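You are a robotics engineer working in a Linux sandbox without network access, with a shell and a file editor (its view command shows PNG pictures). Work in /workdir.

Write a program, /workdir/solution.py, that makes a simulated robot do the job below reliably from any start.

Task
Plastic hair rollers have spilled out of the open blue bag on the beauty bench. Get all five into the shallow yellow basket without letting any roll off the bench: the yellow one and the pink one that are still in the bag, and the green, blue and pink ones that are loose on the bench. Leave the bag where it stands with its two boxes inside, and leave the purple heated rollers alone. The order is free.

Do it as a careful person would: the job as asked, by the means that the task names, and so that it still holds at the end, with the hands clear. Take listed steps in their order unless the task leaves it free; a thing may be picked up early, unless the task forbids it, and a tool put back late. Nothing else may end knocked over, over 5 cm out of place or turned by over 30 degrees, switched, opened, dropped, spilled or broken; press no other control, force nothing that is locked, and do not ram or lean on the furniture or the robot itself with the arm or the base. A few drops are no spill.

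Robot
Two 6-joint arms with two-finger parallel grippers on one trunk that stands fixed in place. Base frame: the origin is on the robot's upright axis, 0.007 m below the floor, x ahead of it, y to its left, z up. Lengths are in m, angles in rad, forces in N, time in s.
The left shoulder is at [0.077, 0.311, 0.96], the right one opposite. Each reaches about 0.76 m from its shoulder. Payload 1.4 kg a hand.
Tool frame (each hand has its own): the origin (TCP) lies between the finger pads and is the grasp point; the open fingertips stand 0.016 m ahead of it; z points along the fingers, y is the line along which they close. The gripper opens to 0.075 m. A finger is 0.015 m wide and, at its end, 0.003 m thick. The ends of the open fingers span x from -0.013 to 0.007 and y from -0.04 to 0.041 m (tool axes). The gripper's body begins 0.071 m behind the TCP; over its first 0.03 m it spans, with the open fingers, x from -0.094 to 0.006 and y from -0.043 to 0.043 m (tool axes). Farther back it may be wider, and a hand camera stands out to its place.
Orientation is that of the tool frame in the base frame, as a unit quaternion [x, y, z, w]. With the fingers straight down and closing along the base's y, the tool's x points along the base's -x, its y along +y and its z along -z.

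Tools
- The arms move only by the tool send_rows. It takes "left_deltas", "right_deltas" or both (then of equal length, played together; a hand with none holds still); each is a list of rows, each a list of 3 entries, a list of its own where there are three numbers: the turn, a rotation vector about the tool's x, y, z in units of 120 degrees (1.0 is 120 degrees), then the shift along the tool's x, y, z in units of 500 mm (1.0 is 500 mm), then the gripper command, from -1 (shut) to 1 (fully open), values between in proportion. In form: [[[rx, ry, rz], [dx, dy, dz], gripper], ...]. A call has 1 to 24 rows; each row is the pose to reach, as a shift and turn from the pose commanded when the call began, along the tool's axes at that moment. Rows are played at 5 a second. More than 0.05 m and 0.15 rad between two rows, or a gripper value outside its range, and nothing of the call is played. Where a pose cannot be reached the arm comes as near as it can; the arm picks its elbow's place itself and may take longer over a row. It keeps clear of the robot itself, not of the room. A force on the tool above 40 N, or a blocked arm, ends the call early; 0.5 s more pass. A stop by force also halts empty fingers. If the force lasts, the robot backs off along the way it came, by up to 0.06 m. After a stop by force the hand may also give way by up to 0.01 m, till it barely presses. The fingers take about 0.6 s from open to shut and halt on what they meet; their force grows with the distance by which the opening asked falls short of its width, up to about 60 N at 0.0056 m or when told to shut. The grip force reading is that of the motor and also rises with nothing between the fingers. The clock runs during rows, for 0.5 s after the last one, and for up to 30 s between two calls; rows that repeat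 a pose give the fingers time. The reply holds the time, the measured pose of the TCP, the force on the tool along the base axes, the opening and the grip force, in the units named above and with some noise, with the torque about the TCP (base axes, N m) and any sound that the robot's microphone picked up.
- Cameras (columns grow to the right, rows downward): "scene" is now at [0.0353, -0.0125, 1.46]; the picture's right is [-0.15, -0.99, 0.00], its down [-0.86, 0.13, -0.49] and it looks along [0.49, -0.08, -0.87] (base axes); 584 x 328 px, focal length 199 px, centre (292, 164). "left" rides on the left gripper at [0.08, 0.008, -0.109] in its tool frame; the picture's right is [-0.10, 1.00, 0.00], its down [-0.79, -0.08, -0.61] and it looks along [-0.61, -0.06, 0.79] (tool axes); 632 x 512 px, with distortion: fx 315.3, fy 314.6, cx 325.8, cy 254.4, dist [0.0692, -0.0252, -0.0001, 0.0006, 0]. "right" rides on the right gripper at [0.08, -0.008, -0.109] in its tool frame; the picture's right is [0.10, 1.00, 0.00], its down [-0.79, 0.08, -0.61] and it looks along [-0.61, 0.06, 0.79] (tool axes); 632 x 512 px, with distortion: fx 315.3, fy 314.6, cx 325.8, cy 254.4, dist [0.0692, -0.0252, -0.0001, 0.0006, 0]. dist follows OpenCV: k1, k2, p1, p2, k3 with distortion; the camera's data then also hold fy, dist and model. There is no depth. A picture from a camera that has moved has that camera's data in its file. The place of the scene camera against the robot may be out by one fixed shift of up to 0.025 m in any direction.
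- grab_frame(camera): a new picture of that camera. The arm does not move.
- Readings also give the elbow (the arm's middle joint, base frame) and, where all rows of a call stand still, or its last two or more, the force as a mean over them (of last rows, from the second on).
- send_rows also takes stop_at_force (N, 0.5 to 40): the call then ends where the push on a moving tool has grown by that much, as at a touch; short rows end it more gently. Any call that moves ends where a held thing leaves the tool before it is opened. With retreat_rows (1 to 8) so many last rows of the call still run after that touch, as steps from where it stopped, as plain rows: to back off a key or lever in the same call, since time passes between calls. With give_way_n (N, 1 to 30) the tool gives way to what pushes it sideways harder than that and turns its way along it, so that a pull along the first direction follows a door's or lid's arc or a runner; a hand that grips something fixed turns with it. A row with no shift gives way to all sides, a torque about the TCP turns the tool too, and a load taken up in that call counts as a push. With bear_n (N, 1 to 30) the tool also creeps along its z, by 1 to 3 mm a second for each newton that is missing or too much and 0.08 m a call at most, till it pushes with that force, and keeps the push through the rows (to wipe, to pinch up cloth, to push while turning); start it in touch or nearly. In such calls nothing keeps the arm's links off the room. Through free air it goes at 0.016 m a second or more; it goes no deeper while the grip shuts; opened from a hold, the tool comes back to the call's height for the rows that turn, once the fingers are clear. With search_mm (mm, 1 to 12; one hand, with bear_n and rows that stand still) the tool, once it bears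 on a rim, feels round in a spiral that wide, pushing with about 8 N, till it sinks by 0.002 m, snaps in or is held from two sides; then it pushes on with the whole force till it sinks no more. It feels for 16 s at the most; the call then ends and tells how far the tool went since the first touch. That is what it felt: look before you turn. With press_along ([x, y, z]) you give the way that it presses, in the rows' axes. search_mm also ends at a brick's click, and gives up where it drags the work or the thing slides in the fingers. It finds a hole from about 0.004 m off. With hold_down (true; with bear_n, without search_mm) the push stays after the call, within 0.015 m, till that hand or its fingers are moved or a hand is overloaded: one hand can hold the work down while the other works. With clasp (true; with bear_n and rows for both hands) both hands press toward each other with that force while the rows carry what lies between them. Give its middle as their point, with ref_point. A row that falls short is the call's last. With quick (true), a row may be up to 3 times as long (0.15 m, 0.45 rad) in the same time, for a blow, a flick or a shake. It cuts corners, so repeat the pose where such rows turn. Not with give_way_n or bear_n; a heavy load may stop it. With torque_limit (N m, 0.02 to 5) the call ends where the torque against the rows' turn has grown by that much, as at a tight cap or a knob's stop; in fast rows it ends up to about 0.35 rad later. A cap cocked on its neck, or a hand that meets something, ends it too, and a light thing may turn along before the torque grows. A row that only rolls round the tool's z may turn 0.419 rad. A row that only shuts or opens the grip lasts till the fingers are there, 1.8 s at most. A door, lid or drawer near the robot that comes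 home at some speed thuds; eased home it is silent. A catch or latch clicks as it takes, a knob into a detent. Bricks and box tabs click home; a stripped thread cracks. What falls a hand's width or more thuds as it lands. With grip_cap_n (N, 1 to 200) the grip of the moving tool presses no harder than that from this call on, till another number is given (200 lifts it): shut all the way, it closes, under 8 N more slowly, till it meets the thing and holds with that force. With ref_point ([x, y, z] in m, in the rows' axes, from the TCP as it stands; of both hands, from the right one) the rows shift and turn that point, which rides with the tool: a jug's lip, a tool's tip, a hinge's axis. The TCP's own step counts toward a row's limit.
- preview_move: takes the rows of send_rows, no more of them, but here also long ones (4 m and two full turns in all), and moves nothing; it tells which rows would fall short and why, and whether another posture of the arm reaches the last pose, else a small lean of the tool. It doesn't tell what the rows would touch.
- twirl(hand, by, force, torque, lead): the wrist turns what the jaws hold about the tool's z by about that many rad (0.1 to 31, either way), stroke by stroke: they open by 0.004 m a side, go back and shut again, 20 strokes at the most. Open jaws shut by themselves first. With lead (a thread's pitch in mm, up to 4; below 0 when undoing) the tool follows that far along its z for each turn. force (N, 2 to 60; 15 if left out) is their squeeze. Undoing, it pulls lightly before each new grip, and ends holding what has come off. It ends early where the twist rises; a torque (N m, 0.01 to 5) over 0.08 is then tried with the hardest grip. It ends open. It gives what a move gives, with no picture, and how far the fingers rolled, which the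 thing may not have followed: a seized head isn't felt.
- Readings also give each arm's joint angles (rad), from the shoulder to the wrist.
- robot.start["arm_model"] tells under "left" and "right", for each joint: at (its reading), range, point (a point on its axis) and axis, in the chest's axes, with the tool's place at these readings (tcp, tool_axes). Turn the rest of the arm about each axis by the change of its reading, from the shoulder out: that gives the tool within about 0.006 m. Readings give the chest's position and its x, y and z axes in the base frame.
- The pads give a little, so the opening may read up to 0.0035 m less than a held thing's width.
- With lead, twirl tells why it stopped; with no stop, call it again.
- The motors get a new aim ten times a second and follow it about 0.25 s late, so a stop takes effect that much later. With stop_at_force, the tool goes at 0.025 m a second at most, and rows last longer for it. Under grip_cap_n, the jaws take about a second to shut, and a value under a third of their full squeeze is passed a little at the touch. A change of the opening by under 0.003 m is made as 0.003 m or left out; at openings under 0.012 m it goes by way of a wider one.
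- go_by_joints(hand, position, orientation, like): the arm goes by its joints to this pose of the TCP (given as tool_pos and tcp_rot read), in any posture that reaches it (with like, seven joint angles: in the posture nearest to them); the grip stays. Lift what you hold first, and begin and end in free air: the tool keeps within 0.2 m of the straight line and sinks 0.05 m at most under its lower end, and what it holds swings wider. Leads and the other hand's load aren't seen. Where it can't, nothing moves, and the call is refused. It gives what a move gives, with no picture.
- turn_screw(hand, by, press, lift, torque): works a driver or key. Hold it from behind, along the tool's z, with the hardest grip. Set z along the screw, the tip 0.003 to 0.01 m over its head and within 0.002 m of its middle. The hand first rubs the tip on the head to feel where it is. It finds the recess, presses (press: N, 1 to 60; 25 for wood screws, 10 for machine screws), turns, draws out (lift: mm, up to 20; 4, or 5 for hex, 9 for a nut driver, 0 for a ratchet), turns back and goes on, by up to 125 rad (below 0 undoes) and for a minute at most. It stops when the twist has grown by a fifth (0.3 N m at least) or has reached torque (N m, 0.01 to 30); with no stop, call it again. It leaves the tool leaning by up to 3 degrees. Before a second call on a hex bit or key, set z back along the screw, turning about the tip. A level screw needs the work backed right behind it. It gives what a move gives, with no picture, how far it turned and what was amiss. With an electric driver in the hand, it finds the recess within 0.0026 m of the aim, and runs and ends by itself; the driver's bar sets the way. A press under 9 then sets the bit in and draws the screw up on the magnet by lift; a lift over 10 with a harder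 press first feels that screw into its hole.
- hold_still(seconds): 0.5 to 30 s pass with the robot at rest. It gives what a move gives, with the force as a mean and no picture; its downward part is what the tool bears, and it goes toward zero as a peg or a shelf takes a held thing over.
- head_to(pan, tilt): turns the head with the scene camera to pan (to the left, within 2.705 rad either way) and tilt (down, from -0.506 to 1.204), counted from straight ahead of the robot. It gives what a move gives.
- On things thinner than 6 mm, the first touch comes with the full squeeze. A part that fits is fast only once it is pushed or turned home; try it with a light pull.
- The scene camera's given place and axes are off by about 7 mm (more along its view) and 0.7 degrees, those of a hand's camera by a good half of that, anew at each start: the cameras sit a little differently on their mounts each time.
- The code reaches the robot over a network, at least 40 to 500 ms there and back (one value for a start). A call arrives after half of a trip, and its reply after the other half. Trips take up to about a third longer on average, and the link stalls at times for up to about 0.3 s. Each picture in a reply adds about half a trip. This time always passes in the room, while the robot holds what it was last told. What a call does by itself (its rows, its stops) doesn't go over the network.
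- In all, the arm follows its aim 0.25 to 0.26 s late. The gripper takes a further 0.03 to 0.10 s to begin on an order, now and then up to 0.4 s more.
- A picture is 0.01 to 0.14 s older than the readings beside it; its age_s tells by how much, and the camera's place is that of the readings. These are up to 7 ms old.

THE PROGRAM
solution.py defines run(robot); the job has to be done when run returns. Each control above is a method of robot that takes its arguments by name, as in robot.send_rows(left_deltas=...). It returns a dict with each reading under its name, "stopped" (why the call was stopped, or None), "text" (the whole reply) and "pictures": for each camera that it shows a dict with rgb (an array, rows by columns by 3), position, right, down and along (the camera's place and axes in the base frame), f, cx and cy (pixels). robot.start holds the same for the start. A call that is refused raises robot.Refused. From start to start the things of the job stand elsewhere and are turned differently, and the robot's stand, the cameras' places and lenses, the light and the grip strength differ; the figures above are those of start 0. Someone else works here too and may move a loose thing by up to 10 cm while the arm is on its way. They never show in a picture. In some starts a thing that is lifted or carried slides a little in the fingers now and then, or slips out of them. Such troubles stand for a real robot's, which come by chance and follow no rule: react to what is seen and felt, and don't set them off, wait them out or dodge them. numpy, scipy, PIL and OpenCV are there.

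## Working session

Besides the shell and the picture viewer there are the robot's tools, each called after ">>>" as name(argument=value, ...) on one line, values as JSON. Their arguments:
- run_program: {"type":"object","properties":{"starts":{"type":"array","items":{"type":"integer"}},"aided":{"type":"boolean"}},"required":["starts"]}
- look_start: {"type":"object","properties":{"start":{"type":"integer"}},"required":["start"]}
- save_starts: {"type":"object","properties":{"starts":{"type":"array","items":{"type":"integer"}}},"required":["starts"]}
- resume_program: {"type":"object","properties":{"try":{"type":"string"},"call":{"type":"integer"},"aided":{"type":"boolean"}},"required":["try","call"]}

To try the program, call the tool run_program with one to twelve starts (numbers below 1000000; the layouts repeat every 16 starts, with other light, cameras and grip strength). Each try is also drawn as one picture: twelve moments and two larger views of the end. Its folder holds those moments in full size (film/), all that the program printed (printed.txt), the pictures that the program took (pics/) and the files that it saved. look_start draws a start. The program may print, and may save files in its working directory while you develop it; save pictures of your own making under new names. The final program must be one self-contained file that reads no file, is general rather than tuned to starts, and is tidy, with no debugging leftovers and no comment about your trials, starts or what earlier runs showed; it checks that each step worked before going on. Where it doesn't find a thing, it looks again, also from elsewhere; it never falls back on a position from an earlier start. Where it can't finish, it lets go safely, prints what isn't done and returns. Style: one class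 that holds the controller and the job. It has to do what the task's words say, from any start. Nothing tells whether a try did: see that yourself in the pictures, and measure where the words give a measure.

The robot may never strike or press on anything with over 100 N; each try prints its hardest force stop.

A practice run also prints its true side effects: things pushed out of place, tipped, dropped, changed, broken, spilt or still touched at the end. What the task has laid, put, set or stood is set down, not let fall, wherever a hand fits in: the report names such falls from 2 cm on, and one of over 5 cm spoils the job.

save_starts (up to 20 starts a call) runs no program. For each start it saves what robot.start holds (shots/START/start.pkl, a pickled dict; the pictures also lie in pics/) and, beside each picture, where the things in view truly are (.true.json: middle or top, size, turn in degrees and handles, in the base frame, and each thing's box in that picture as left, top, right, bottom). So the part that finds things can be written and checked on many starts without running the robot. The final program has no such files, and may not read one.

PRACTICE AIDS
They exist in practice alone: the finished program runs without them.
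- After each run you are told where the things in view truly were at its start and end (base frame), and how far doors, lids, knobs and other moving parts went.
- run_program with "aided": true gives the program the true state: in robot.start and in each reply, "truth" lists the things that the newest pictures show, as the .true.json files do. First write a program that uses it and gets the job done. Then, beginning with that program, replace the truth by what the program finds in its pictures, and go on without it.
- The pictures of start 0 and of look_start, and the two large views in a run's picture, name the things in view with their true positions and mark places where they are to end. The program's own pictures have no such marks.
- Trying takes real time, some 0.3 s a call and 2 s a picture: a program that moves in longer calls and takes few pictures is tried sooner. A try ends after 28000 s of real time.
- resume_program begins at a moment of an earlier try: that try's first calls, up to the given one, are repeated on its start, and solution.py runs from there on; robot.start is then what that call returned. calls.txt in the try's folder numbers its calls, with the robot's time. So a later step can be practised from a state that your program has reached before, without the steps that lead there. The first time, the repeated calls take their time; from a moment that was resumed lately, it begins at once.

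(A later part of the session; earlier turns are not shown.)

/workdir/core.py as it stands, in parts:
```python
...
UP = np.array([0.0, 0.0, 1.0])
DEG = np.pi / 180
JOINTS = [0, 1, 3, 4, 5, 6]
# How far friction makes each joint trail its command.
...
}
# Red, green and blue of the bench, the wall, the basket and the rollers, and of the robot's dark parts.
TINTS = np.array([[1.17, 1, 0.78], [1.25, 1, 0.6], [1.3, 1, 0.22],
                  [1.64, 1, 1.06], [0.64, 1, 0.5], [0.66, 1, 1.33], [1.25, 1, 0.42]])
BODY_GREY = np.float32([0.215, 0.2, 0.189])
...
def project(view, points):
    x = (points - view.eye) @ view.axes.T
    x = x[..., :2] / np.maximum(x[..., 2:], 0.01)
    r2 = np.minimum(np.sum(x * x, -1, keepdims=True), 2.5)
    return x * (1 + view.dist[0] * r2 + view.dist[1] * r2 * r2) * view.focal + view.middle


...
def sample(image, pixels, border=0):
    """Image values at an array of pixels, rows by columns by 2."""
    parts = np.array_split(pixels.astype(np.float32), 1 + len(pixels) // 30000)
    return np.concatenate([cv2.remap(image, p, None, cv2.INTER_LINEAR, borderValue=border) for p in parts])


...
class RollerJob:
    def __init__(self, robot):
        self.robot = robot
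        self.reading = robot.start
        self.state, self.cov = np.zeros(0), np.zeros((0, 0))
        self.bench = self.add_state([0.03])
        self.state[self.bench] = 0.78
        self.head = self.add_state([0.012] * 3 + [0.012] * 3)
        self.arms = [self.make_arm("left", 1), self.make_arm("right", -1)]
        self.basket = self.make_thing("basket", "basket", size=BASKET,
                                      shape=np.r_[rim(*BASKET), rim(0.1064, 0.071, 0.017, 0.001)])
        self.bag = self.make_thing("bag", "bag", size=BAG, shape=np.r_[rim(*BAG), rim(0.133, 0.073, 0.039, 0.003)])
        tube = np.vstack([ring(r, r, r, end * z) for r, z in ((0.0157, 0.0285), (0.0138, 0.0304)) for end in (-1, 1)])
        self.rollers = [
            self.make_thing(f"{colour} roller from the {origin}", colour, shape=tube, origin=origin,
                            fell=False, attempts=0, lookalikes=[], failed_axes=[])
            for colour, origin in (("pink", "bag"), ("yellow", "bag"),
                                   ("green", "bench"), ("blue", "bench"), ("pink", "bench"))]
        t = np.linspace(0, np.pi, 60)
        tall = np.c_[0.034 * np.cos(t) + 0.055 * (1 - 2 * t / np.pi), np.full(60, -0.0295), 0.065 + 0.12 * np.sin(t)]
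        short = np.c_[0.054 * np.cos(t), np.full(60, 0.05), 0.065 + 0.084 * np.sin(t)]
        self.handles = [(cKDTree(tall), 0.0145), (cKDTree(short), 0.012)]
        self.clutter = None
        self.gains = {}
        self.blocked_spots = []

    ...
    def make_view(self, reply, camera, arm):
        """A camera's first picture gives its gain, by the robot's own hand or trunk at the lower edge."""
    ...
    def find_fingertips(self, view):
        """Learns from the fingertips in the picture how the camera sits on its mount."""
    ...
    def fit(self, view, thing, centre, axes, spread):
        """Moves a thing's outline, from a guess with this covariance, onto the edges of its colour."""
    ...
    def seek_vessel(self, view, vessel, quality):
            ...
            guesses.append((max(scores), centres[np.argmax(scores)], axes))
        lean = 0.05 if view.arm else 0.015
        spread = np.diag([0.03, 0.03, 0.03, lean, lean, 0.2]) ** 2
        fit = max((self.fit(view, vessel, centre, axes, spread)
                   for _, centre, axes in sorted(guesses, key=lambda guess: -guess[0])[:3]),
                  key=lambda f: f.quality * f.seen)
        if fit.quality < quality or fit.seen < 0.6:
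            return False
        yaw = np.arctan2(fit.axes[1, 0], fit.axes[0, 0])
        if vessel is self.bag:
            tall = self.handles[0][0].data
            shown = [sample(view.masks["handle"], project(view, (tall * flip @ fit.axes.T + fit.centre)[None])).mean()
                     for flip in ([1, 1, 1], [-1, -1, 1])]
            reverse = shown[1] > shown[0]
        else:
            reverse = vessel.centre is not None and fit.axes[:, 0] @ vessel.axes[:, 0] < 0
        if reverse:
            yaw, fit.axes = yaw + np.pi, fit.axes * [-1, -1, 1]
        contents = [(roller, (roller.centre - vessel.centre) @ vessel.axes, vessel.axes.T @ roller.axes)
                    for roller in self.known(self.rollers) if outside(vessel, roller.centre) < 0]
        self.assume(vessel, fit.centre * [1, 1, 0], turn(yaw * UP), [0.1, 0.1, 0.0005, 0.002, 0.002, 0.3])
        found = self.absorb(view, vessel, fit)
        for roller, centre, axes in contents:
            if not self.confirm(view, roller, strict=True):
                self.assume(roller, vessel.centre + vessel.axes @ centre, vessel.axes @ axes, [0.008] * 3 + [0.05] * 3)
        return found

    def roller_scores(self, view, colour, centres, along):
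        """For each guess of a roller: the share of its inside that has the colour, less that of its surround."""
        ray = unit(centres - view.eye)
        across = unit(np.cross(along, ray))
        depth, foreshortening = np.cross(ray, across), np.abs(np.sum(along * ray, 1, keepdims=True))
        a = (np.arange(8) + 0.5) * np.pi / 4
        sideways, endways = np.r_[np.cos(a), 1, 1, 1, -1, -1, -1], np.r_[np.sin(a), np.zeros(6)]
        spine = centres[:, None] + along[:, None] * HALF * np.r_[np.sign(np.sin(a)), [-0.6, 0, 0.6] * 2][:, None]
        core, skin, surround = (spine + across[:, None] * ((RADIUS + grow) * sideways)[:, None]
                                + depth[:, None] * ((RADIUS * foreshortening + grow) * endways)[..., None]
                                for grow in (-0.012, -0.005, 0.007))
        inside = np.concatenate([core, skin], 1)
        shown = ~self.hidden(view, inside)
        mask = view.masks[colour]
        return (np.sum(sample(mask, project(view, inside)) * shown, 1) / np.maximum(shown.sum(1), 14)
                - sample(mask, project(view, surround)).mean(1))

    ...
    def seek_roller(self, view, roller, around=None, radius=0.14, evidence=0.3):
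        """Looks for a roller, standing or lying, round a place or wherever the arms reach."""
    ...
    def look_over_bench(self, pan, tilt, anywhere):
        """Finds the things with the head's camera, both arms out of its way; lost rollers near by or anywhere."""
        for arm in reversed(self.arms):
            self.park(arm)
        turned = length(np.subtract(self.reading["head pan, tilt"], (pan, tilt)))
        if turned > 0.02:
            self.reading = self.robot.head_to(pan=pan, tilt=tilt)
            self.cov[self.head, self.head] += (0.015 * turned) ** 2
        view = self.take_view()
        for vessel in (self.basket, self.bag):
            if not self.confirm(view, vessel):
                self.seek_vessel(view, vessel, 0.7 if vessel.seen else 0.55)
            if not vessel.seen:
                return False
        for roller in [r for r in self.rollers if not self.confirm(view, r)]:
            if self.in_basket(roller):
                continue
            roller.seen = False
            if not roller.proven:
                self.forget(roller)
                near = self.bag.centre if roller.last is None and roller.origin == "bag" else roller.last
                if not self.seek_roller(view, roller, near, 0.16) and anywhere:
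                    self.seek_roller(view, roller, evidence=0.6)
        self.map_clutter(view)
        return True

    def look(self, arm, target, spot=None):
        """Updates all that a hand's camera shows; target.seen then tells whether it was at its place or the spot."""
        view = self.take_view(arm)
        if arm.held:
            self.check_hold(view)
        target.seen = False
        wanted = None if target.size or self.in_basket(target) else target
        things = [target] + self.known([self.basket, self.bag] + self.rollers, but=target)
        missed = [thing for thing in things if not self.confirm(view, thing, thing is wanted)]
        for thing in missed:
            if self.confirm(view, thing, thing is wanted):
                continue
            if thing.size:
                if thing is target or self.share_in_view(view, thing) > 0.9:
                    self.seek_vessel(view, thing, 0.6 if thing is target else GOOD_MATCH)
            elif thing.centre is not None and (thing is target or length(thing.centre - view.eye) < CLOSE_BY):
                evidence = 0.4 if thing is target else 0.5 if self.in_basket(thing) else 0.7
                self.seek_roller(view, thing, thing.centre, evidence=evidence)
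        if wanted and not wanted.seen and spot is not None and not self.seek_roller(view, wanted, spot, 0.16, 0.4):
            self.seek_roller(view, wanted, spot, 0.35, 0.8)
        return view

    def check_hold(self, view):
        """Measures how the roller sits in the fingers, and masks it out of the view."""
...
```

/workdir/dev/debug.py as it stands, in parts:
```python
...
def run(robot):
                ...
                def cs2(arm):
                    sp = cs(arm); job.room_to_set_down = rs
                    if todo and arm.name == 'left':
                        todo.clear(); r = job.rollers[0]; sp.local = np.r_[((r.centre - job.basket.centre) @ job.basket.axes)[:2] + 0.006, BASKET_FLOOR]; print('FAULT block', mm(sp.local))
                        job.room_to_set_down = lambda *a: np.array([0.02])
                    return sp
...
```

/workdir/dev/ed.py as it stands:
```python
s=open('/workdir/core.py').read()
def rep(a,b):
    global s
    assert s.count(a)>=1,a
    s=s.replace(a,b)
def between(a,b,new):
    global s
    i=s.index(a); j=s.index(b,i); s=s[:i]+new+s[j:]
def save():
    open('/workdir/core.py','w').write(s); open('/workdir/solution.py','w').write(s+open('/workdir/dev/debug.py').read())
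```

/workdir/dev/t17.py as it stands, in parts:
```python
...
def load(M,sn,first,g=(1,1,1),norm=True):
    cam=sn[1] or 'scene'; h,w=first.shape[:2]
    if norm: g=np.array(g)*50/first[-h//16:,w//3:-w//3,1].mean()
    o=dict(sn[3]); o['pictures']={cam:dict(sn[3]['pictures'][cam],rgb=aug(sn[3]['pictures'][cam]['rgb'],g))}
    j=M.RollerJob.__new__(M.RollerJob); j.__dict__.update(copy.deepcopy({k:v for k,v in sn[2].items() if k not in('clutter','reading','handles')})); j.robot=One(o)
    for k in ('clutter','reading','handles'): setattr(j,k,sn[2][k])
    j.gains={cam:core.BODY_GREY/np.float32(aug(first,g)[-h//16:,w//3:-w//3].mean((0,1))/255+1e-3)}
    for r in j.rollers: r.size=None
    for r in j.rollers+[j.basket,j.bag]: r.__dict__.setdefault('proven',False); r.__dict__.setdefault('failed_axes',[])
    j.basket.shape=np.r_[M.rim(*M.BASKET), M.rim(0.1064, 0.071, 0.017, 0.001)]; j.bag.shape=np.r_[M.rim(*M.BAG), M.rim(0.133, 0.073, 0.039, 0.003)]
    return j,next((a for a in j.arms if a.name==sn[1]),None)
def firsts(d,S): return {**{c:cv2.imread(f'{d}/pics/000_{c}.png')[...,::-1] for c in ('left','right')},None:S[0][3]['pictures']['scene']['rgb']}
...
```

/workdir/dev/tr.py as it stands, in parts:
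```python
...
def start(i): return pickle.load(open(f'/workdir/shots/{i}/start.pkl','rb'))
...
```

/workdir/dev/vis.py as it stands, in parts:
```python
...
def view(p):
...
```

```bash
cd /workdir; cat > dev/t23.py <<'E'
import sys; sys.path.insert(0,'dev')
from t17 import *
M=core
ims=[]
for d in sorted(glob.glob('runs/007_*')):
    S=pickle.load(open(d+'/snaps.pkl','rb')); F=firsts(d,S)
    for n in (0,1):
        sn=S[n]
        j,arm=load(M,(sn[0],sn[1],dict(S[n+1][2],reading=sn[2]['reading']),sn[3]),F[sn[1]],norm=False)
        v=j.make_view(j.robot.o,sn[1] or 'scene',arm)
        P=j.handles[0][0].data[8:-8]@j.bag.axes.T+j.bag.centre
        px=M.sample(v.rgb,M.project(v,P[None]))[0]+1e-3
        print(d,n,np.round(np.median(px/px[:,1:2],0),2),np.round(np.percentile(px[:,1],[10,50,90]),2))
E
python3 dev/t23.py
```

```text
runs/007_start101 0 [0.97 1.   1.23] [0.48 0.57 0.61]
runs/007_start101 1 [1.   1.   1.18] [0.   0.61 0.69]
runs/007_start102 0 [0.98 1.   1.2 ] [0.48 0.56 0.6 ]
runs/007_start102 1 [0.99 1.   1.24] [0.39 0.46 0.51]
runs/007_start104 0 [0.98 1.   1.22] [0.49 0.61 0.65]
runs/007_start104 1 [1.   1.   1.21] [0.   0.46 0.61]
runs/007_start105 0 [1.   1.   1.23] [0.5  0.59 0.65]
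runs/007_start105 1 [1.   1.   1.23] [0.36 0.54 0.59]
runs/007_start106 0 [0.98 1.   1.21] [0.5  0.59 0.63]
runs/007_start106 1 [1.  1.  1.2] [0.   0.46 0.53]
runs/007_start107 0 [0.98 1.   1.21] [0.55 0.65 0.7 ]
runs/007_start107 1 [1.  1.  1.2] [0.   0.52 0.57]
runs/007_start108 0 [0.97 1.   1.24] [0.53 0.65 0.7 ]
runs/007_start108 1 [0.97 1.   1.24] [0.   0.56 0.61]
runs/007_start109 0 [0.97 1.   1.22] [0.51 0.64 0.68]
runs/007_start109 1 [1. 1. 1.] [0.   0.   0.57]
runs/007_start110 0 [0.98 1.   1.23] [0.49 0.6  0.64]
runs/007_start110 1 [1.   1.   1.21] [0.   0.39 0.52]
runs/007_start111 0 [0.99 1.   1.23] [0.47 0.56 0.62]
runs/007_start111 1 [0.99 1.   1.21] [0.   0.66 0.7 ]
runs/007_start112 0 [0.98 1.   1.22] [0.46 0.62 0.69]
runs/007_start112 1 [0.97 1.   1.29] [0.35 0.42 0.54]
runs/007_start98 0 [0.99 1.   1.23] [0.52 0.62 0.66]
runs/007_start98 1 [0.99 1.   1.23] [0.43 0.52 0.57]
```

```bash
cd /workdir; python3 - <<'E'
import sys; sys.path.insert(0,'/workdir/dev')
from ed import *
rep('''# Red, green and blue of the bench, the wall, the basket and the rollers, and of the robot's dark parts.
TINTS = np.array([[1.17, 1, 0.78], [1.25, 1, 0.6], [1.3, 1, 0.22],
''','''# Red, green and blue of the bench, the wall, the basket, the bag's handle and the rollers, and of the robot's hands.
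TINTS = np.array([[1.17, 1, 0.78], [1.25, 1, 0.6], [1.3, 1, 0.22], [0.98, 1, 1.22],
''')
rep('''        yaw = np.arctan2(fit.axes[1, 0], fit.axes[0, 0])
        if vessel is self.bag:
            tall = self.handles[0][0].data
            shown = [sample(view.masks["handle"], project(view, (tall * flip @ fit.axes.T + fit.centre)[None])).mean()
                     for flip in ([1, 1, 1], [-1, -1, 1])]
            reverse = shown[1] > shown[0]
        else:
            reverse = vessel.centre is not None and fit.axes[:, 0] @ vessel.axes[:, 0] < 0
        if reverse:
            yaw, fit.axes = yaw + np.pi, fit.axes * [-1, -1, 1]
''','''        if vessel.centre is not None and fit.axes[:, 0] @ vessel.axes[:, 0] < 0:
            fit.axes = fit.axes * HALF_TURN
        yaw = np.arctan2(fit.axes[1, 0], fit.axes[0, 0])
''')
rep('''DEG = np.pi / 180
''','''HALF_TURN = np.array([-1, -1, 1])
DEG = np.pi / 180
''')
rep('''    def roller_scores(self, view''','''    def orient_bag(self, view):
        """Tells the bag's sides apart by where the views so far show its tall handle."""
        tall = self.handles[0][0].data
        either_way = np.array([tall, tall * HALF_TURN]) @ self.bag.axes.T + self.bag.centre
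        here, opposite = sample(view.masks["handle"] * (1 - view.covered), project(view, either_way)).mean(1)
        self.handle_evidence += here - opposite
        if self.handle_evidence < 0:
            self.bag.axes, self.handle_evidence = self.bag.axes * HALF_TURN, -self.handle_evidence

    def roller_scores(self, view''')
rep('''        self.clutter = None
        self.gains''','''        self.handle_evidence = 0.0
        self.clutter = None
        self.gains''')
rep('''            if not vessel.seen:
                return False
''','''            if not vessel.seen:
                return False
        self.orient_bag(view)
''')
rep('''            self.seek_roller(view, wanted, spot, 0.35, 0.8)
        return view
''','''            self.seek_roller(view, wanted, spot, 0.35, 0.8)
        self.orient_bag(view)
        return view
''')
save()
E
sed -i 's/    for r in j.rollers: r.size=None/    j.handle_evidence=0.5\n    for r in j.rollers: r.size=None/' dev/t17.py
awk 'length>120' core.py; time python3 dev/t22.py
```

```text
head
  1      true 0.86 flip 0.14 mindiff 0.56 | true 0.86 flip 0.18 mindiff 0.53
  dark   true 0.86 flip 0.14 mindiff 0.56 | true 0.86 flip 0.18 mindiff 0.52
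  x1.5   true 0.87 flip 0.14 mindiff 0.56 | true 0.87 flip 0.18 mindiff 0.52
  x2     true 0.88 flip 0.14 mindiff 0.63 | true 0.88 flip 0.18 mindiff 0.60
  x2.4   true 0.90 flip 0.16 mindiff 0.54 | true 0.90 flip 0.20 mindiff 0.52
  cyan   true 0.86 flip 0.14 mindiff 0.56 | true 0.86 flip 0.18 mindiff 0.53
  red    true 0.87 flip 0.14 mindiff 0.58 | true 0.87 flip 0.18 mindiff 0.53
  green  true 0.86 flip 0.14 mindiff 0.56 | true 0.86 flip 0.18 mindiff 0.53
  mag    true 0.87 flip 0.14 mindiff 0.56 | true 0.87 flip 0.18 mindiff 0.52
  x1.8r  true 0.88 flip 0.14 mindiff 0.65 | true 0.88 flip 0.18 mindiff 0.62
survey
  1      true 0.64 flip 0.10 mindiff 0.39 | true 0.64 flip 0.10 mindiff 0.39
  dark   true 0.64 flip 0.10 mindiff 0.39 | true 0.64 flip 0.10 mindiff 0.39
  x1.5   true 0.64 flip 0.11 mindiff 0.39 | true 0.64 flip 0.11 mindiff 0.39
  x2     true 0.65 flip 0.14 mindiff 0.33 | true 0.65 flip 0.14 mindiff 0.33
  x2.4   true 0.66 flip 0.18 mindiff 0.26 | true 0.66 flip 0.20 mindiff 0.19
  cyan   true 0.64 flip 0.11 mindiff 0.39 | true 0.64 flip 0.11 mindiff 0.39
  red    true 0.64 flip 0.10 mindiff 0.39 | true 0.64 flip 0.10 mindiff 0.39
  green  true 0.64 flip 0.10 mindiff 0.39 | true 0.64 flip 0.10 mindiff 0.39
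  mag    true 0.64 flip 0.11 mindiff 0.39 | true 0.64 flip 0.11 mindiff 0.39
  x1.8r  true 0.65 flip 0.11 mindiff 0.39 | true 0.65 flip 0.11 mindiff 0.39
others
  1      true 0.25 flip 0.03 mindiff -0.01 | true 0.25 flip 0.03 mindiff -0.01
  dark   true 0.25 flip 0.03 mindiff -0.01 | true 0.25 flip 0.03 mindiff -0.01
  x1.5   true 0.25 flip 0.03 mindiff -0.01 | true 0.25 flip 0.03 mindiff -0.01
  x2     true 0.26 flip 0.04 mindiff -0.01 | true 0.26 flip 0.05 mindiff -0.01
  x2.4   true 0.27 flip 0.06 mindiff -0.15 | true 0.27 flip 0.08 mindiff -0.15
  cyan   true 0.25 flip 0.03 mindiff -0.01 | true 0.25 flip 0.03 mindiff -0.01
  red    true 0.25 flip 0.03 mindiff -0.01 | true 0.25 flip 0.03 mindiff -0.03
  green  true 0.25 flip 0.03 mindiff -0.01 | true 0.25 flip 0.03 mindiff -0.01
  mag    true 0.25 flip 0.03 mindiff -0.01 | true 0.25 flip 0.03 mindiff -0.01
  x1.8r  true 0.26 flip 0.03 mindiff -0.01 | true 0.26 flip 0.04 mindiff -0.01
real	2m12.222s
user	4m7.256s
sys	0m9.638s
```

```bash
cd /workdir; time python3 dev/t17.py n
```

```text
core hand (share good / median shift mm of near ones)
1      pink 1.00/0.0 yellow 1.00/0.0 green 1.00/0.0 blue 1.00/0.0 basket 1.00/0.0 bag 1.00/-1.0
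dark   pink 1.00/0.1 yellow 1.00/0.1 green 1.00/0.0 blue 1.00/0.0 basket 1.00/0.0 bag 1.00/-1.0
x1.5   pink 1.00/0.2 yellow 1.00/0.3 green 1.00/0.2 blue 1.00/0.2 basket 1.00/0.2 bag 1.00/-1.0
x2     pink 0.86/0.4 yellow 0.88/0.8 green 1.00/0.5 blue 0.94/0.5 basket 0.98/0.8 bag 1.00/-1.0
x2.4   pink 0.66/0.6 yellow 0.52/0.9 green 0.98/0.6 blue 0.91/0.6 basket 0.97/1.1 bag 1.00/-1.0
cyan   pink 1.00/0.1 yellow 1.00/0.1 green 1.00/0.0 blue 0.98/0.0 basket 1.00/0.0 bag 1.00/-1.0
red    pink 1.00/0.2 yellow 0.96/0.4 green 1.00/0.2 blue 1.00/0.2 basket 1.00/0.2 bag 1.00/-1.0
green  pink 1.00/0.0 yellow 1.00/0.1 green 1.00/0.0 blue 1.00/0.0 basket 1.00/0.0 bag 1.00/-1.0
mag    pink 1.00/0.2 yellow 1.00/0.2 green 1.00/0.2 blue 1.00/0.1 basket 1.00/0.2 bag 1.00/-1.0
x1.8r  pink 0.92/0.6 yellow 0.96/0.8 green 1.00/0.5 blue 1.00/0.6 basket 1.00/0.5 bag 1.00/-1.0
core head (share good / median shift mm of near ones)
1      pink 1.00/0.0 yellow -1.00/-1.0 green 1.00/0.0 blue 1.00/0.0 basket 1.00/0.0 bag 1.00/0.0
dark   pink 1.00/0.0 yellow -1.00/-1.0 green 1.00/0.1 blue 1.00/0.1 basket 1.00/0.1 bag 1.00/0.0
x1.5   pink 1.00/0.1 yellow -1.00/-1.0 green 1.00/0.1 blue 1.00/0.2 basket 1.00/0.2 bag 1.00/0.1
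x2     pink 1.00/0.4 yellow -1.00/-1.0 green 1.00/0.1 blue 1.00/0.2 basket 1.00/0.8 bag 1.00/1.1
x2.4   pink 1.00/0.7 yellow -1.00/-1.0 green 1.00/0.4 blue 1.00/0.5 basket 1.00/1.5 bag 1.00/1.5
cyan   pink 1.00/0.1 yellow -1.00/-1.0 green 1.00/0.1 blue 1.00/0.1 basket 1.00/0.1 bag 1.00/0.0
red    pink 1.00/0.1 yellow -1.00/-1.0 green 1.00/0.1 blue 1.00/0.2 basket 1.00/0.3 bag 1.00/0.1
green  pink 1.00/0.1 yellow -1.00/-1.0 green 1.00/0.1 blue 1.00/0.2 basket 1.00/0.1 bag 1.00/0.0
mag    pink 1.00/0.1 yellow -1.00/-1.0 green 1.00/0.1 blue 1.00/0.2 basket 1.00/0.1 bag 1.00/0.1
x1.8r  pink 1.00/0.5 yellow -1.00/-1.0 green 1.00/0.2 blue 1.00/0.1 basket 1.00/0.8 bag 1.00/1.0
real	1m49.057s
user	3m21.128s
sys	0m7.192s
```

```bash
cd /workdir; time timeout 570 python3 dev/t21.py x1.5 x2
```

```text
007_start105 [('x1.5', 8, 'yellow', [-11.0, 5.0, 6.0]), ('x2', 8, 'yellow', [-10.0, 6.0, 5.0])]
007_start109 [('x1.5', 80, 'bag', [-1.0, -20.0, 0.0]), ('x2', 80, 'bag', [0.0, -19.0, -0.0])]
007_start110 [('x1.5', 8, 'yellow', [-9.0, 7.0, 7.0]), ('x1.5', 24, 'yellow', [-6.0, 5.0, 8.0]), ('x2', 8, 'yellow', [-10.0, 7.0, 7.0]), ('x2', 24, 'yellow', [-6.0, 5.0, 8.0])]
007_start111 [('x1.5', 24, 'yellow', [-7.0, 5.0, 8.0]), ('x2', 24, 'yellow', [-7.0, 5.0, 8.0])]
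007_start112 [('x1.5', 21, 'yellow', [-5.0, 6.0, 10.0]), ('x2', 21, 'yellow', [-5.0, 6.0, 10.0])]
013_start300 [('x1.5', 8, 'yellow', [-6.0, 7.0, 8.0]), ('x2', 8, 'yellow', [-6.0, 7.0, 8.0])]
023_start614 [('x2', 'first', [None, 3, 2, 2, 3, 2, 2]), ('x2', 8, 'yellow', [-7.0, 5.0, 7.0])]
023_start635 [('x1.5', 25, 'yellow', [-6.0, 4.0, 9.0]), ('x2', 25, 'yellow', [-6.0, 4.0, 8.0])]
023_start644 [('x1.5', 52, 'pink r', [-2.0, 24.0, 0.0]), ('x2', 52, 'pink r', [-1.0, 23.0, 0.0])]
023_start691 [('x1.5', 24, 'yellow', [-7.0, 5.0, 7.0]), ('x2', 'first', [None, 1, 0, 1, 20, 0, 0])]
023_start694 [('x2', 'first', [None, 2, 2, 2, 2, 1, 1]), ('x2', 24, 'yellow', [-11.0, -4.0, 1.0]), ('x2', 24, 'green ', [-12.0, -4.0, 0.0]), ('x2', 24, 'blue r', [-12.0, -4.0, 0.0]), ('x2', 24, 'pink r', [-12.0, -4.0, -0.0]), ('x2', 24, 'basket', [-12.0, -4.0, 0.0]), ('x2', 24, 'bag', [-12.0, -4.0, 0.0])]
023_start726 [('x2', 'first', [None, None, 1, 0, 1, 1, 1])]
023_start728 [('x1.5', 26, 'yellow', [-5.0, 6.0, 8.0])]
023_start90015 [('x1.5', 24, 'yellow', [-7.0, 5.0, 9.0]), ('x2', 24, 'yellow', [-7.0, 6.0, 10.0])]
real	4m14.241s
user	7m48.380s
sys	0m13.250s
```

```bash
cd /workdir; for s in 1 3 5; do echo == $s; grep -E 'fetch|search|seek_|put_back|let_go|None$|look (left|right) False' runs/024_start$s/trace.txt | cut -c1-170; done; echo == 2; awk -F'[][ ]' '($2>=46)' runs/024_start2/trace.txt | grep -v '^ ' | cut -c1-200 | head -30
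```

```text
== 1
[6 t19.3 cpu0.2] fetch pink roller from the bag False
[9 t28.9 cpu0.3] fetch pink roller from the bag False
[27 t57.1 cpu2.5] fetch pink roller from the bag True
[46 t92.2 cpu1.7] fetch yellow roller from the bag True
[64 t125.3 cpu2.5] fetch green roller from the bench True
[81 t151.9 cpu2.4] fetch blue roller from the bench True
[96 t177.4 cpu2.1] fetch pink roller from the bench True
[100 t188.1 cpu0.6] look left False yellow roller from the [401.4, 130.8, 34.8] az1.00 err[4.4, 0.8, -3.6] | basket:0.93 bag:0.88 pink:1.00 green:1.00 blue:0.98 pink:0.69
[102 t190.8 cpu0.5] look left False yellow roller from the [401.4, 130.7, 34.8] az1.00 err[4.4, 0.7, -3.9] | basket:0.90 bag:0.78 pink:0.99 green:0.99 blue:0.98 pink:1.00
[104 t194.3 cpu0.6] look left False yellow roller from the [401.5, 130.7, 34.8] az1.00 err[4.5, 0.7, -3.8] | basket:0.97 bag:0.74 pink:0.91 green:1.00 blue:0.98 pink:0.85
[108 t206.5 cpu1.9] search yellow roller from the bag True
== 3
[6 t17.9 cpu0.2] fetch pink roller from the bag False
[23 t45.4 cpu1.9] fetch pink roller from the bag True
[40 t77.0 cpu1.8] fetch yellow roller from the bag True
[44 t88.8 cpu0.3] fetch green roller from the bench False
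[60 t113.5 cpu2.4] fetch green roller from the bench True
[75 t138.1 cpu2.4] fetch pink roller from the bench True
[90 t166.0 cpu1.7] fetch blue roller from the bench True
== 5
[6 t23.4 cpu0.2] fetch pink roller from the bag False
[24 t60.6 cpu1.9] fetch pink roller from the bag True
[41 t100.9 cpu2.0] fetch yellow roller from the bag True
[45 t115.8 cpu0.2] fetch blue roller from the bench False
[61 t149.7 cpu2.1] fetch blue roller from the bench True
[78 t182.6 cpu1.3] fetch green roller from the bench True
[94 t213.9 cpu1.1] fetch pink roller from the bench True
[99 t229.7 cpu0.2] search yellow roller from the bag True
== 2
STOP-not modes {'scene': 'cyan', 'right': 'red', 'left': 'grain'}
[46 t100.8 cpu0.0] follow True [[444, 356, 44]] miss [-0.7, 0.3, -1.5] F [-3.0, -0.8, 0.9] w 0.0631
[47 t100.8 cpu0.3] look left True green roller from the  [441.7, 355.1, 30.5] az1.00 err[-0.3, 8.1, 2.7] | green:0.92 blue:1.00 pink:0.75 bench 0.7802
[48 t102.4 cpu0.0] follow True [[444, 355, 44]] miss [1.1, 1.0, 0.8] F [3.4, -0.9, -1.6] w 0.0631
[49 t105.6 cpu0.0] set_jaws 0.000 -> 0.0309 13.5N
[50 t107.1 cpu0.0] follow True [[445, 356, 72]] miss [0.4, 0.2, 0.4] F [-0.5, -0.3, -2.4] w 0.0309
[50 t107.1 cpu1.1] choose_spot [14.4, 0.0, 4.0] head -25 tilt 34 room 17.1
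FAULT block [-23.2, 29.0, 4.0]
[51 t112.1 cpu0.0] follow True [[445, 356, 132], [496, 109, 132], [496, 109, 125]] miss [0.2, -1.2, -0.7] F [0.7, 0.6, 1.4] w 0.0309
[52 t112.1 cpu0.0] check_hold None [11.9, -0.0, 11.0] axis [-0.   -0.01  1.  ]
[52 t112.1 cpu0.2] look left True basket [517.6, 82.4, -0.2] az1.00 err[0.6, 9.4] | basket:0.86 pink:0.98 yellow:0.85 pink:0.82 bench 0.7797
[53 t114.0 cpu0.0] follow True [[497, 112, 90]] miss [12.4, -3.8, 17.9] F [2.0, -0.1, 5.5] w 0.0303
[54 t115.2 cpu0.0] follow True [[522, 104, 126]] miss [-9.2, 3.7, -16.6] F [-9.1, 5.0, -0.4] w 0.0301
[55 t116.5 cpu0.0] follow True [[497, 109, 125]] miss [-3.2, 1.7, -4.1] F [5.0, -1.9, 0.0] w 0.0301
[56 t119.2 cpu0.0] follow True [[494, 111, 121], [376, 183, 267], [376, 183, 267]] miss [-1.5, -0.5, 1.3] F [-0.5, 0.0, -2.1] w 0.0301
[57 t119.2 cpu0.0] check_hold None [14.0, -0.6, 9.1] axis [ 0.15 -0.03  0.99]
[57 t119.2 cpu0.2] look left True basket [517.4, 82.3, -0.2] az1.00 err[0.4, 9.3] | basket:0.87 bag:0.66 pink:0.93 yellow:0.78 blue:0.98 pink:0.96 bench 0.7793
IndexError: index 3 is out of bounds for axis 0 with size 1
```

```bash
cd /workdir; sed -i 's/sp = cs(arm); job.room_to_set_down = rs/job.room_to_set_down = rs; sp = cs(arm)/' dev/debug.py; cat core.py dev/debug.py > solution.py; grep -E '^\[(4[0-9]|5[0-9]) ' runs/023_start644/trace.txt | grep -v follow | cut -c1-200; grep -E '^\[(7[5-9]|8[0-5]) ' runs/007_start109/trace.txt | grep -v follow | cut -c1-200; head -12 runs/023_start644/trace.txt | cut -c1-200
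```

```text
[42 t94.8 cpu0.1] look left True basket [485.7, 78.4, -0.2] az1.00 | basket:0.92 bag:0.77 pink:0.98 yellow:1.00 green:1.00 blue:1.00 pink:0.96 bench 0.7731
[42 t94.8 cpu0.2] fetch green roller from the bench False
[42 t94.8 cpu0.7] choose_grasp == green roller from the bench left head -65 tilt 38 open 0.064 off [0.8, -1.8, 14.0] room 14.9
[44 t98.8 cpu0.1] seek_roller True pink roller from the b [418.0, 33.9, 33.9] az1.00
[44 t98.8 cpu0.3] look left True green roller from the  [421.0, 191.8, 30.0] az1.00 | green:1.00 basket:0.74 yellow:0.58 blue:0.98 pink:0.82 bench 0.7746
[47 t103.1 cpu0.2] look left True green roller from the  [420.8, 191.9, 30.0] az1.00 | green:0.97 bag:0.90 yellow:0.63 blue:0.61 bench 0.7749
[49 t108.5 cpu0.0] set_jaws 0.000 -> 0.0312 14.8N
[50 t110.0 cpu0.8] choose_spot [-72.0, 24.7, 4.0] head -15 tilt 38 room 9.9
[52 t114.5 cpu0.0] check_hold None [9.9, -0.2, 9.3] axis [0.   0.01 1.  ]
[52 t114.5 cpu0.1] seek_roller True pink roller from the b [416.0, 57.3, 34.2] az1.00
[52 t114.5 cpu0.2] look left True basket [485.0, 78.8, -0.2] az1.00 | basket:0.84 yellow:0.98 pink:0.85 pink:0.90 bench 0.7750
[52 t114.5 cpu0.8] choose_spot [0.0, -24.7, 4.0] head -45 tilt 38 room 11.4
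[54 t118.6 cpu0.0] check_hold None [9.8, -0.5, 9.4] axis [-0.01 -0.    1.  ]
[54 t118.6 cpu0.1] look left True basket [485.1, 78.8, -0.3] az1.00 | basket:0.95 bag:0.62 pink:0.88 yellow:1.00 bench 0.7753
[58 t125.3 cpu0.0] set_jaws 0.048 -> 0.0477 0.0N
[75 t146.6 cpu0.0] check_hold None [8.8, -0.2, 11.3] axis [-0.04 -0.01  1.  ]
[75 t146.6 cpu0.1] seek_vessel False bag [464.4, -211.2, 0.0] az1.00
[75 t146.6 cpu0.2] look left True basket [464.4, 41.6, -0.2] az1.00 | basket:0.79 pink:0.93 yellow:0.69 green:0.96 blue:0.67 bag:0.61! bench 0.7766
[78 t152.1 cpu0.0] set_jaws 0.060 -> 0.0597 0.1N
[80 t154.2 cpu0.1] look left True pink roller from the b [465.0, 66.1, 35.0] az1.00 | pink:0.96 basket:0.80 bag:0.66 pink:0.98 yellow:0.88 green:0.91 blue:0.70 bench 0.7766
[80 t154.2 cpu0.9] fetch pink roller from the bench True
[82 t159.2 cpu0.1] seek_vessel True bag [466.1, -218.0, 0.0] az1.00
[82 t159.2 cpu0.2] look_over_bench True basket:0.85 bag:0.87 pink:0.78 green:0.87 blue:1.00 pink:1.00 bench 0.7765
[0 t0.0 cpu0.0] find_fingertips left [1.1, -6.2, 3.6]
[0 t0.0 cpu0.0] find_fingertips right [-1.6, 1.3, 5.2]
[1 t4.7 cpu0.0] follow True [[170, -520, 250]] miss [-1.7, 0.4, -1.6] F [0.6, -0.2, 0.4] w 0.075
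[2 t8.6 cpu0.0] follow True [[170, 520, 250]] miss [0.3, -0.6, -2.6] F [-0.7, -3.0, -3.0] w 0.075
[4 t10.0 cpu2.4] look_over_bench True basket:0.88 bag:0.77 pink:1.00 yellow:0.72 green:0.97 blue:1.00 pink:0.93 bench 0.7731
      basket [491.2, 73.4, -0.0] az1.00
      bag [517.3, -183.5, 0.0] az1.00
      pink roller from the b [500.9, -89.2, 105.8] az1.00
      yellow roller from the [528.3, -285.0, 106.0] az1.00
      green roller from the  [426.0, 188.9, 30.0] az1.00
      blue roller from the b [489.5, 278.5, 30.0] az1.00
      pink roller from the b [577.8, 275.1, 30.0] az1.00
```

>>> run_program(starts=[0,2,4], aided=true)

```text
start 0: the program ran to its end; ended at 175 s after 96 calls; force stops 0; side effects: none; picture: runs/025_start0/film.png
truly, at the start (base frame, m): hair roller middle [0.572, 0.121, 0.817], turned 50.0 degrees; peg basket top [0.577, -0.03, 0.79], turned -178.0 degrees; hair roller middle [0.737, 0.103, 0.817], turned 101.0 degrees; hair roller middle [0.63, 0.301, 0.817], turned -119.0 degrees; hair roller middle [0.583, -0.195, 0.885], turned 92.0 degrees; hair roller middle [0.587, -0.388, 0.901], turned 85.0 degrees; used foundation brush middle [0.513, 0.426, 0.799], turned 92.0 degrees; prayer beads box middle [0.575, -0.214, 0.825], turned 93.0 degrees; baby bag middle [0.588, -0.29, 0.888], turned 92.0 degrees; used foundation brush middle [0.558, 0.428, 0.799], turned 92.0 degrees; peg basket middle [0.577, -0.03, 0.812], turned -178.0 degrees; laundry soap box middle [0.581, -0.338, 0.834], turned 85.0 degrees; practice pad middle [0.502, 0.747, 0.79], turned -88.0 degrees
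truly, at the end (base frame, m): hair roller middle [0.519, -0.008, 0.821], turned 20.0 degrees; peg basket top [0.577, -0.03, 0.79], turned -178.0 degrees; hair roller middle [0.575, 0.009, 0.821], turned 46.0 degrees; hair roller middle [0.633, -0.016, 0.821], turned -162.0 degrees; hair roller middle [0.59, -0.055, 0.821], turned 155.0 degrees; hair roller middle [0.548, -0.043, 0.821], turned 57.0 degrees; used foundation brush middle [0.513, 0.426, 0.799], turned 92.0 degrees
truly, parts that move: beauty bench second drawer slides from 0 (shut) to 311 (open) mm: 0 at the start, 0 to 0 on the way, 0 at the end; ultrasonic cleaner start key slides from 0 (shut) to 3 (open) mm: -0 at the start, -0 to -0 on the way, -0 at the end; nail lamp 60 second key slides from 0 (shut) to 3 (open) mm: -0 at the start, -0 to -0 on the way, -0 at the end; ultrasonic cleaner lid turns from 0 (shut) to 105 (open) degrees: -0 at the start, -0 to -0 on the way, -0 at the end; nail lamp 30 second key slides from 0 (shut) to 3 (open) mm: -0 at the start, -0 to -0 on the way, -0 at the end; beauty bench third drawer slides from 0 (shut) to 311 (open) mm: 0 at the start, 0 to 0 on the way, 0 at the end; wax warmer dial turns from 0 (shut) to 160 (open) degrees: 0 at the start, 0 to 0 on the way, 0 at the end; brush washer key slides from 0 (shut) to 3 (open) mm: -0 at the start, -0 to -0 on the way, -0 at the end
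STOP-not modes {'scene': 'bright', 'right': 'cyan', 'left': 'blur'}
All five rollers are in the basket.

start 2: the program ran to its end; ended at 32 s after 15 calls; force stops 0; side effects: hair roller is still touched; picture: runs/025_start2/film.png
truly, at the start (base frame, m): hair roller middle [0.442, 0.347, 0.808], turned 46.0 degrees; peg basket top [0.517, 0.073, 0.781], turned 2.0 degrees; hair roller middle [0.535, 0.205, 0.808], turned -90.0 degrees; hair roller middle [0.607, 0.416, 0.808], turned 114.0 degrees; hair roller middle [0.517, -0.07, 0.876], turned 91.0 degrees; hair roller middle [0.515, -0.262, 0.891], turned 83.0 degrees; prayer beads box middle [0.508, -0.088, 0.816], turned 91.0 degrees; baby bag middle [0.519, -0.165, 0.879], turned 90.0 degrees; used foundation brush middle [0.467, 0.554, 0.789], turned 90.0 degrees; laundry soap box middle [0.51, -0.213, 0.824], turned 83.0 degrees; peg basket middle [0.517, 0.073, 0.803], turned 2.0 degrees; used foundation brush middle [0.512, 0.554, 0.789], turned 90.0 degrees
truly, at the end (base frame, m): peg basket top [0.517, 0.073, 0.781], turned 2.0 degrees; hair roller middle [0.52, -0.07, 0.901], turned 90.0 degrees; hair roller middle [0.514, -0.263, 0.891], turned 83.0 degrees; prayer beads box middle [0.508, -0.088, 0.816], turned 91.0 degrees; baby bag middle [0.519, -0.165, 0.879], turned 90.0 degrees; laundry soap box middle [0.511, -0.213, 0.824], turned 83.0 degrees; peg basket middle [0.517, 0.073, 0.803], turned 2.0 degrees; gel nail on its stand middle [0.672, 0.056, 0.794], turned 90.0 degrees; ultrasonic cleaner start key middle [0.744, -0.205, 0.821], slid to -0.0 (shut 0.0, open 0.003); beauty bench second drawer middle [0.577, 0.107, 0.668], slid to 0.0 (shut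 0.0, open 0.311); ultrasonic cleaner middle [0.812, -0.163, 0.82], turned -90.0 degrees; ultrasonic cleaner lid middle [0.832, -0.163, 0.868], turned to -0.0 degrees (shut 0.0, open 105.0); tarnished bangle middle [0.685, -0.364, 0.788], turned 90.0 degrees; nail lamp tray middle [0.839, 0.107, 0.786], slid to 0.0 (shut 0.0, open 0.11); nail lamp middle [0.862, 0.108, 0.824], turned -90.0 degrees; dish of henna paste middle [0.691, 0.306, 0.788], turned 90.0 degrees
truly, parts that move: beauty bench second drawer slides from 0 (shut) to 311 (open) mm: 0 at the start, 0 to 0 on the way, 0 at the end; ultrasonic cleaner start key slides from 0 (shut) to 3 (open) mm: -0 at the start, -0 to -0 on the way, -0 at the end; nail lamp 60 second key slides from 0 (shut) to 3 (open) mm: -0 at the start, -0 to -0 on the way, -0 at the end; ultrasonic cleaner lid turns from 0 (shut) to 105 (open) degrees: -0 at the start, -0 to -0 on the way, -0 at the end; nail lamp tray slides from 0 (shut) to 110 (open) mm: 0 at the start, 0 to 0 on the way, 0 at the end
STOP-not modes {'scene': 'cyan', 'right': 'red', 'left': 'grain'}

start 4: the program ran to its end; ended at 201 s after 106 calls; force stops 0; side effects: none; picture: runs/025_start4/film.png
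truly, at the start (base frame, m): hair roller middle [0.416, 0.202, 0.809], turned -17.0 degrees; peg basket top [0.483, 0.09, 0.782], turned -173.0 degrees; hair roller middle [0.564, 0.288, 0.809], turned 94.0 degrees; hair roller middle [0.477, 0.29, 0.809], turned -23.0 degrees; hair roller middle [0.502, -0.074, 0.877], turned 97.0 degrees; hair roller middle [0.521, -0.266, 0.893], turned 90.0 degrees; used foundation brush middle [0.383, 0.54, 0.79], turned 97.0 degrees; used foundation brush middle [0.428, 0.545, 0.79], turned 97.0 degrees; prayer beads box middle [0.495, -0.093, 0.817], turned 97.0 degrees; baby bag middle [0.514, -0.168, 0.88], turned 97.0 degrees; laundry soap box middle [0.511, -0.217, 0.825], turned 90.0 degrees; peg basket middle [0.483, 0.09, 0.804], turned -173.0 degrees; border henna block middle [0.616, 0.463, 0.805], turned 97.0 degrees
truly, at the end (base frame, m): hair roller middle [0.498, 0.08, 0.813], turned 21.0 degrees; hair roller middle [0.541, 0.131, 0.813], turned 31.0 degrees; hair roller middle [0.557, 0.087, 0.813], turned -16.0 degrees; hair roller middle [0.461, 0.094, 0.813], turned 161.0 degrees; hair roller middle [0.411, 0.082, 0.813], turned 67.0 degrees; used foundation brush middle [0.383, 0.54, 0.79], turned 97.0 degrees; used foundation brush middle [0.428, 0.545, 0.79], turned 97.0 degrees
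truly, parts that move: ultrasonic cleaner start key slides from 0 (shut) to 3 (open) mm: -0 at the start, -0 to -0 on the way, -0 at the end; beauty bench second drawer slides from 0 (shut) to 311 (open) mm: 0 at the start, 0 to 0 on the way, 0 at the end; beauty bench third drawer slides from 0 (shut) to 311 (open) mm: 0 at the start, 0 to 0 on the way, 0 at the end; wax warmer dial turns from 0 (shut) to 160 (open) degrees: 0 at the start, 0 to 0 on the way, 0 at the end; ultrasonic cleaner lid turns from 0 (shut) to 105 (open) degrees: -0 at the start, -0 to -0 on the way, -0 at the end; nail lamp 30 second key slides from 0 (shut) to 3 (open) mm: -0 at the start, -0 to -0 on the way, -0 at the end; nail lamp 60 second key slides from 0 (shut) to 3 (open) mm: -0 at the start, -0 to -0 on the way, -0 at the end; nail lamp tray slides from 0 (shut) to 110 (open) mm: 0 at the start, 0 to 0 on the way, 0 at the end
STOP-not modes {'scene': 'red', 'right': 'bright', 'left': 'dark'}
All five rollers are in the basket.
```

```bash
cd /workdir; tail -52 runs/025_start2/trace.txt | cut -c1-200
```

```text
      basket [521.1, 96.4, -0.0] az1.00 err[4.1, 23.4]
      bag [521.8, -141.9, 0.0] az1.00
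      pink roller from the b [514.7, -45.8, 105.8] az1.00 err[-2.3, 24.2, 20.4]
      yellow roller from the [524.1, -242.6, 106.0] az1.00 err[9.1, 19.4, 5.5]
      green roller from the  [447.4, 371.4, 30.0] az1.00 err[5.4, 24.4, 12.5]
      blue roller from the b [613.6, 440.5, 30.0] az1.00 err[6.6, 24.5, 12.5]
      pink roller from the b [540.3, 229.3, 30.0] az1.00 err[5.3, 24.3, 12.5]
[4 t9.1 cpu0.7] choose_grasp == pink roller from the bag left head -37 tilt 34 open 0.064 off [1.6, -1.2, 14.0] room 16.3
[5 t16.4 cpu0.0] follow True [[169, 520, 240], [379, 193, 267], [379, 193, 267]] miss [0.6, -0.2, -2.2] F [-3.9, 1.6, -3.6] w 0.075
[6 t16.4 cpu0.0] find_fingertips left None
[6 t16.4 cpu0.2] look left True basket [515.8, 87.8, 0.0] az1.00 err[-1.2, 14.8] | basket:0.92 bag:0.72 pink:1.00 yellow:0.62 blue:0.97 pink:0.97 bench 0.7845
[6 t16.4 cpu0.2] fetch pink roller from the bag False
[6 t16.4 cpu0.7] choose_grasp == pink roller from the bag left head -38 tilt 34 open 0.064 off [1.6, -1.2, 14.0] room 17.1
[7 t20.8 cpu0.0] follow True [[381, 207, 273], [493, -37, 177], [493, -37, 177]] miss [-2.8, 0.3, 4.4] F [-7.9, 6.3, -4.0] w 0.0631
[8 t20.8 cpu0.0] find_fingertips left None
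[8 t20.8 cpu0.2] look left True pink roller from the b [516.7, -57.8, 97.9] az1.00 err[-0.3, 12.2, 5.2] | pink:0.98 basket:1.00 bag:0.82 bench 0.7832
[9 t22.9 cpu0.0] follow True [[502, -50, 145]] miss [0.5, -1.0, 0.1] F [-10.9, 8.3, -2.3] w 0.0631
[10 t24.5 cpu0.0] follow True [[518, -59, 112]] miss [-1.4, 0.5, 0.6] F [-6.5, 4.4, -1.4] w 0.0631
[11 t24.5 cpu0.0] find_fingertips left None
[11 t24.5 cpu0.2] look left True pink roller from the b [516.3, -57.1, 97.5] az1.00 err[-0.7, 12.9, 6.1] | pink:0.90 basket:0.95 bag:0.67 bench 0.7846
[12 t26.0 cpu0.0] follow True [[518, -58, 111]] miss [3.2, -1.4, 1.9] F [0.6, -0.1, 1.8] w 0.0631
[13 t27.1 cpu0.0] follow True [[518, -58, 111]] miss [-0.9, 0.0, -1.3] F [2.4, -2.7, 0.8] w 0.0631
[14 t30.4 cpu0.0] set_jaws 0.000 -> 0.0313 14.5N
[15 t31.9 cpu0.0] follow True [[515, -57, 135]] miss [1.3, -1.7, -1.0] F [-6.3, 5.5, -0.9] w 0.0313
[15 t31.9 cpu1.2] choose_spot [-57.6, -37.0, 4.0] head -77 tilt 34 room 10.9
Traceback (most recent call last):
  File "solution.py", line 1383, in run
    job.run()
    ~~~~~~~^^
  File "solution.py", line 1242, in run
    self.work()
    ~~~~~~~~~^^
  File "solution.py", line 1237, in work
    self.fetch_all()
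    ~~~~~~~~~~~~~~^^
  File "solution.py", line 1220, in fetch_all
    self.fetch(best.roller, best)
    ~~~~~~~~~~^^^^^^^^^^^^^^^^^^^
  File "solution.py", line 1294, in g
    t = time.process_time(); r = f(*a, **k); m = fmt(r, *a, **k)
                                 ~^^^^^^^^^
  File "solution.py", line 1202, in fetch
    if self.deliver(arm) or self.holds(arm) and self.put_back(arm):
       ~~~~~~~~~~~~^^^^^
  File "solution.py", line 1123, in deliver
    spot = self.choose_spot(arm) if self.holds(arm) else None
           ~~~~~~~~~~~~~~~~^^^^^
  File "solution.py", line 1379, in cs2
    todo.clear(); r = job.rollers[0]; sp.local = np.r_[((r.centre - job.basket.centre) @ job.basket.axes)[:2] + 0.006, BASKET_FLOOR]; print('FAULT block', mm(sp.local))
                                                         ~~~~~~~~~^~~~~~~~~~~~~~~~~~~
TypeError: unsupported operand type(s) for -: 'NoneType' and 'float'
```

```bash
cd /workdir; grep -n 'def find_fingertips' core.py; sed -n '/def find_fingertips/,/def find_colours/p' core.py; cat > dev/t24.py <<'E'
import sys,pickle,glob; sys.path.insert(0,'.')
import numpy as np,cv2,core
from multiprocessing import Pool
cv2.setNumThreads(1)
class R: pass
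def go(f):
    r=R(); r.start=pickle.load(open(f,'rb')); out=[]
    for c in ('left','right'):
        im=r.start['pictures'][c]['rgb']; res=[]
        g=im[-32:,210:-210,1].astype(np.float32); noise=np.median(np.abs(g-cv2.medianBlur(g,5)))*1.48
        for s in (0,5,10):
            r.start['pictures'][c]['rgb']=(im+np.random.normal(0,s,im.shape)).clip(0,255).astype(np.uint8)
            j=core.RollerJob(r); a=j.arms[c=='right']; j.find_fingertips(j.make_view(r.start,c,a)); res.append(a.lens_error)
        out.append((f,c,noise,g.mean(),res))
    return out
if __name__=='__main__':
    O=sum(Pool(2).map(go,sorted(glob.glob('shots/*/start.pkl'))),[])
    print('noise pct',np.percentile([o[2] for o in O],[50,90,99,100]),'rel',np.percentile([o[2]/o[3] for o in O],[50,90,99,100]))
    for k in range(3):
        print(k,'fail',sum(o[4][k] is None for o in O),len(O),'shift mm',np.percentile([1000*np.linalg.norm(o[4][k]-o[4][0]) for o in O if o[4][k] is not None and o[4][0] is not None],[50,90,99,100]))
    print([(o[0],o[1],round(o[2],1),round(o[3])) for o in O if o[4][0] is None])
E
python3 dev/t24.py
```

```text
305:    def find_fingertips(self, view):
    def find_fingertips(self, view):
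        """Learns from the fingertips in the picture how the camera sits on its mount."""
        side = self.width(view.arm) / 2 + 0.0025
        tips = np.array([[0.005, -side, 0.016], [0.005, side, 0.016]]) @ view.tool.T + view.tcp
        _, saturation, value = cv2.split(cv2.cvtColor(view.rgb * (BODY_GREY[1] / BODY_GREY), cv2.COLOR_RGB2HSV))
        dark = cv2.morphologyEx(np.uint8((saturation < 0.17) & (value < 0.42)), cv2.MORPH_OPEN, np.ones((3, 3)))
        expected, found = project(view, tips), []
        for left, top in expected.astype(int) - (45, 22):
            count, labels, stats, _ = cv2.connectedComponentsWithStats(dark[top:top + 100, left:left + 90])
            if count < 2:
                return
            rows, columns = np.nonzero(labels == 1 + stats[1:, cv2.CC_STAT_AREA].argmax())
            found.append([left + columns[rows < rows.min() + 6].mean(), top + rows.min()])
        slope = np.stack([(project(view, tips - 1e-4 * axis) - expected).ravel() / 1e-4 for axis in view.tool.T], 1)
        miss = (found - expected).ravel()
        error = np.linalg.lstsq(slope, miss, rcond=None)[0]
        if length(slope @ error - miss) < 4 and length(error) < 0.014:
            view.arm.lens_error = error
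            self.place_view(view)

    @staticmethod
    def find_colours(view):
noise pct [1.48000002 1.48000002 2.96000004 2.96000004] rel [0.03073843 0.03888262 0.07093648 0.07830449]
0 fail 7 430 shift mm [0. 0. 0. 0.]
1 fail 18 430 shift mm [ 0.48543139  1.2393017   3.74630741 11.74434031]
2 fail 279 430 shift mm [1.17604803 3.59809836 8.50833767 9.90037539]
[('shots/27/start.pkl', 'right', np.float32(0.0), 35), ('shots/630/start.pkl', 'right', np.float32(1.5), 50), ('shots/651/start.pkl', 'left', np.float32(1.5), 48), ('shots/684/start.pkl', 'right', np.float32(1.5), 57), ('shots/692/start.pkl', 'right', np.float32(1.5), 64), ('shots/749/start.pkl', 'right', np.float32(1.5), 48), ('shots/756/start.pkl', 'right', np.float32(1.5), 53)]
```

```bash
cd /workdir; cp core.py solution.py; awk 'length>120' solution.py; python3 -m pyflakes solution.py 2>&1 | head; grep -nE 'open\(|pickle|truth|print' solution.py; python3 -c "
import random
random.seed(20270104)
L=list(range(16))*2
print([random.randrange(100,62000)*16+k for k in L])"
```

```text
python3.13: No module named pyflakes
1244:            print("Can't go on:", trouble)
1250:        print("Not seen in the basket: " + ", ".join(missing) if missing else "All five rollers are in the basket.")
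[730464, 79553, 585986, 494707, 215860, 814037, 375734, 77911, 608840, 763049, 411706, 807979, 913980, 458989, 429278, 100383, 991920, 142913, 239490, 750067, 514628, 88933, 936598, 773351, 739832, 442425, 248266, 784251, 665116, 941533, 76318, 2575]
```

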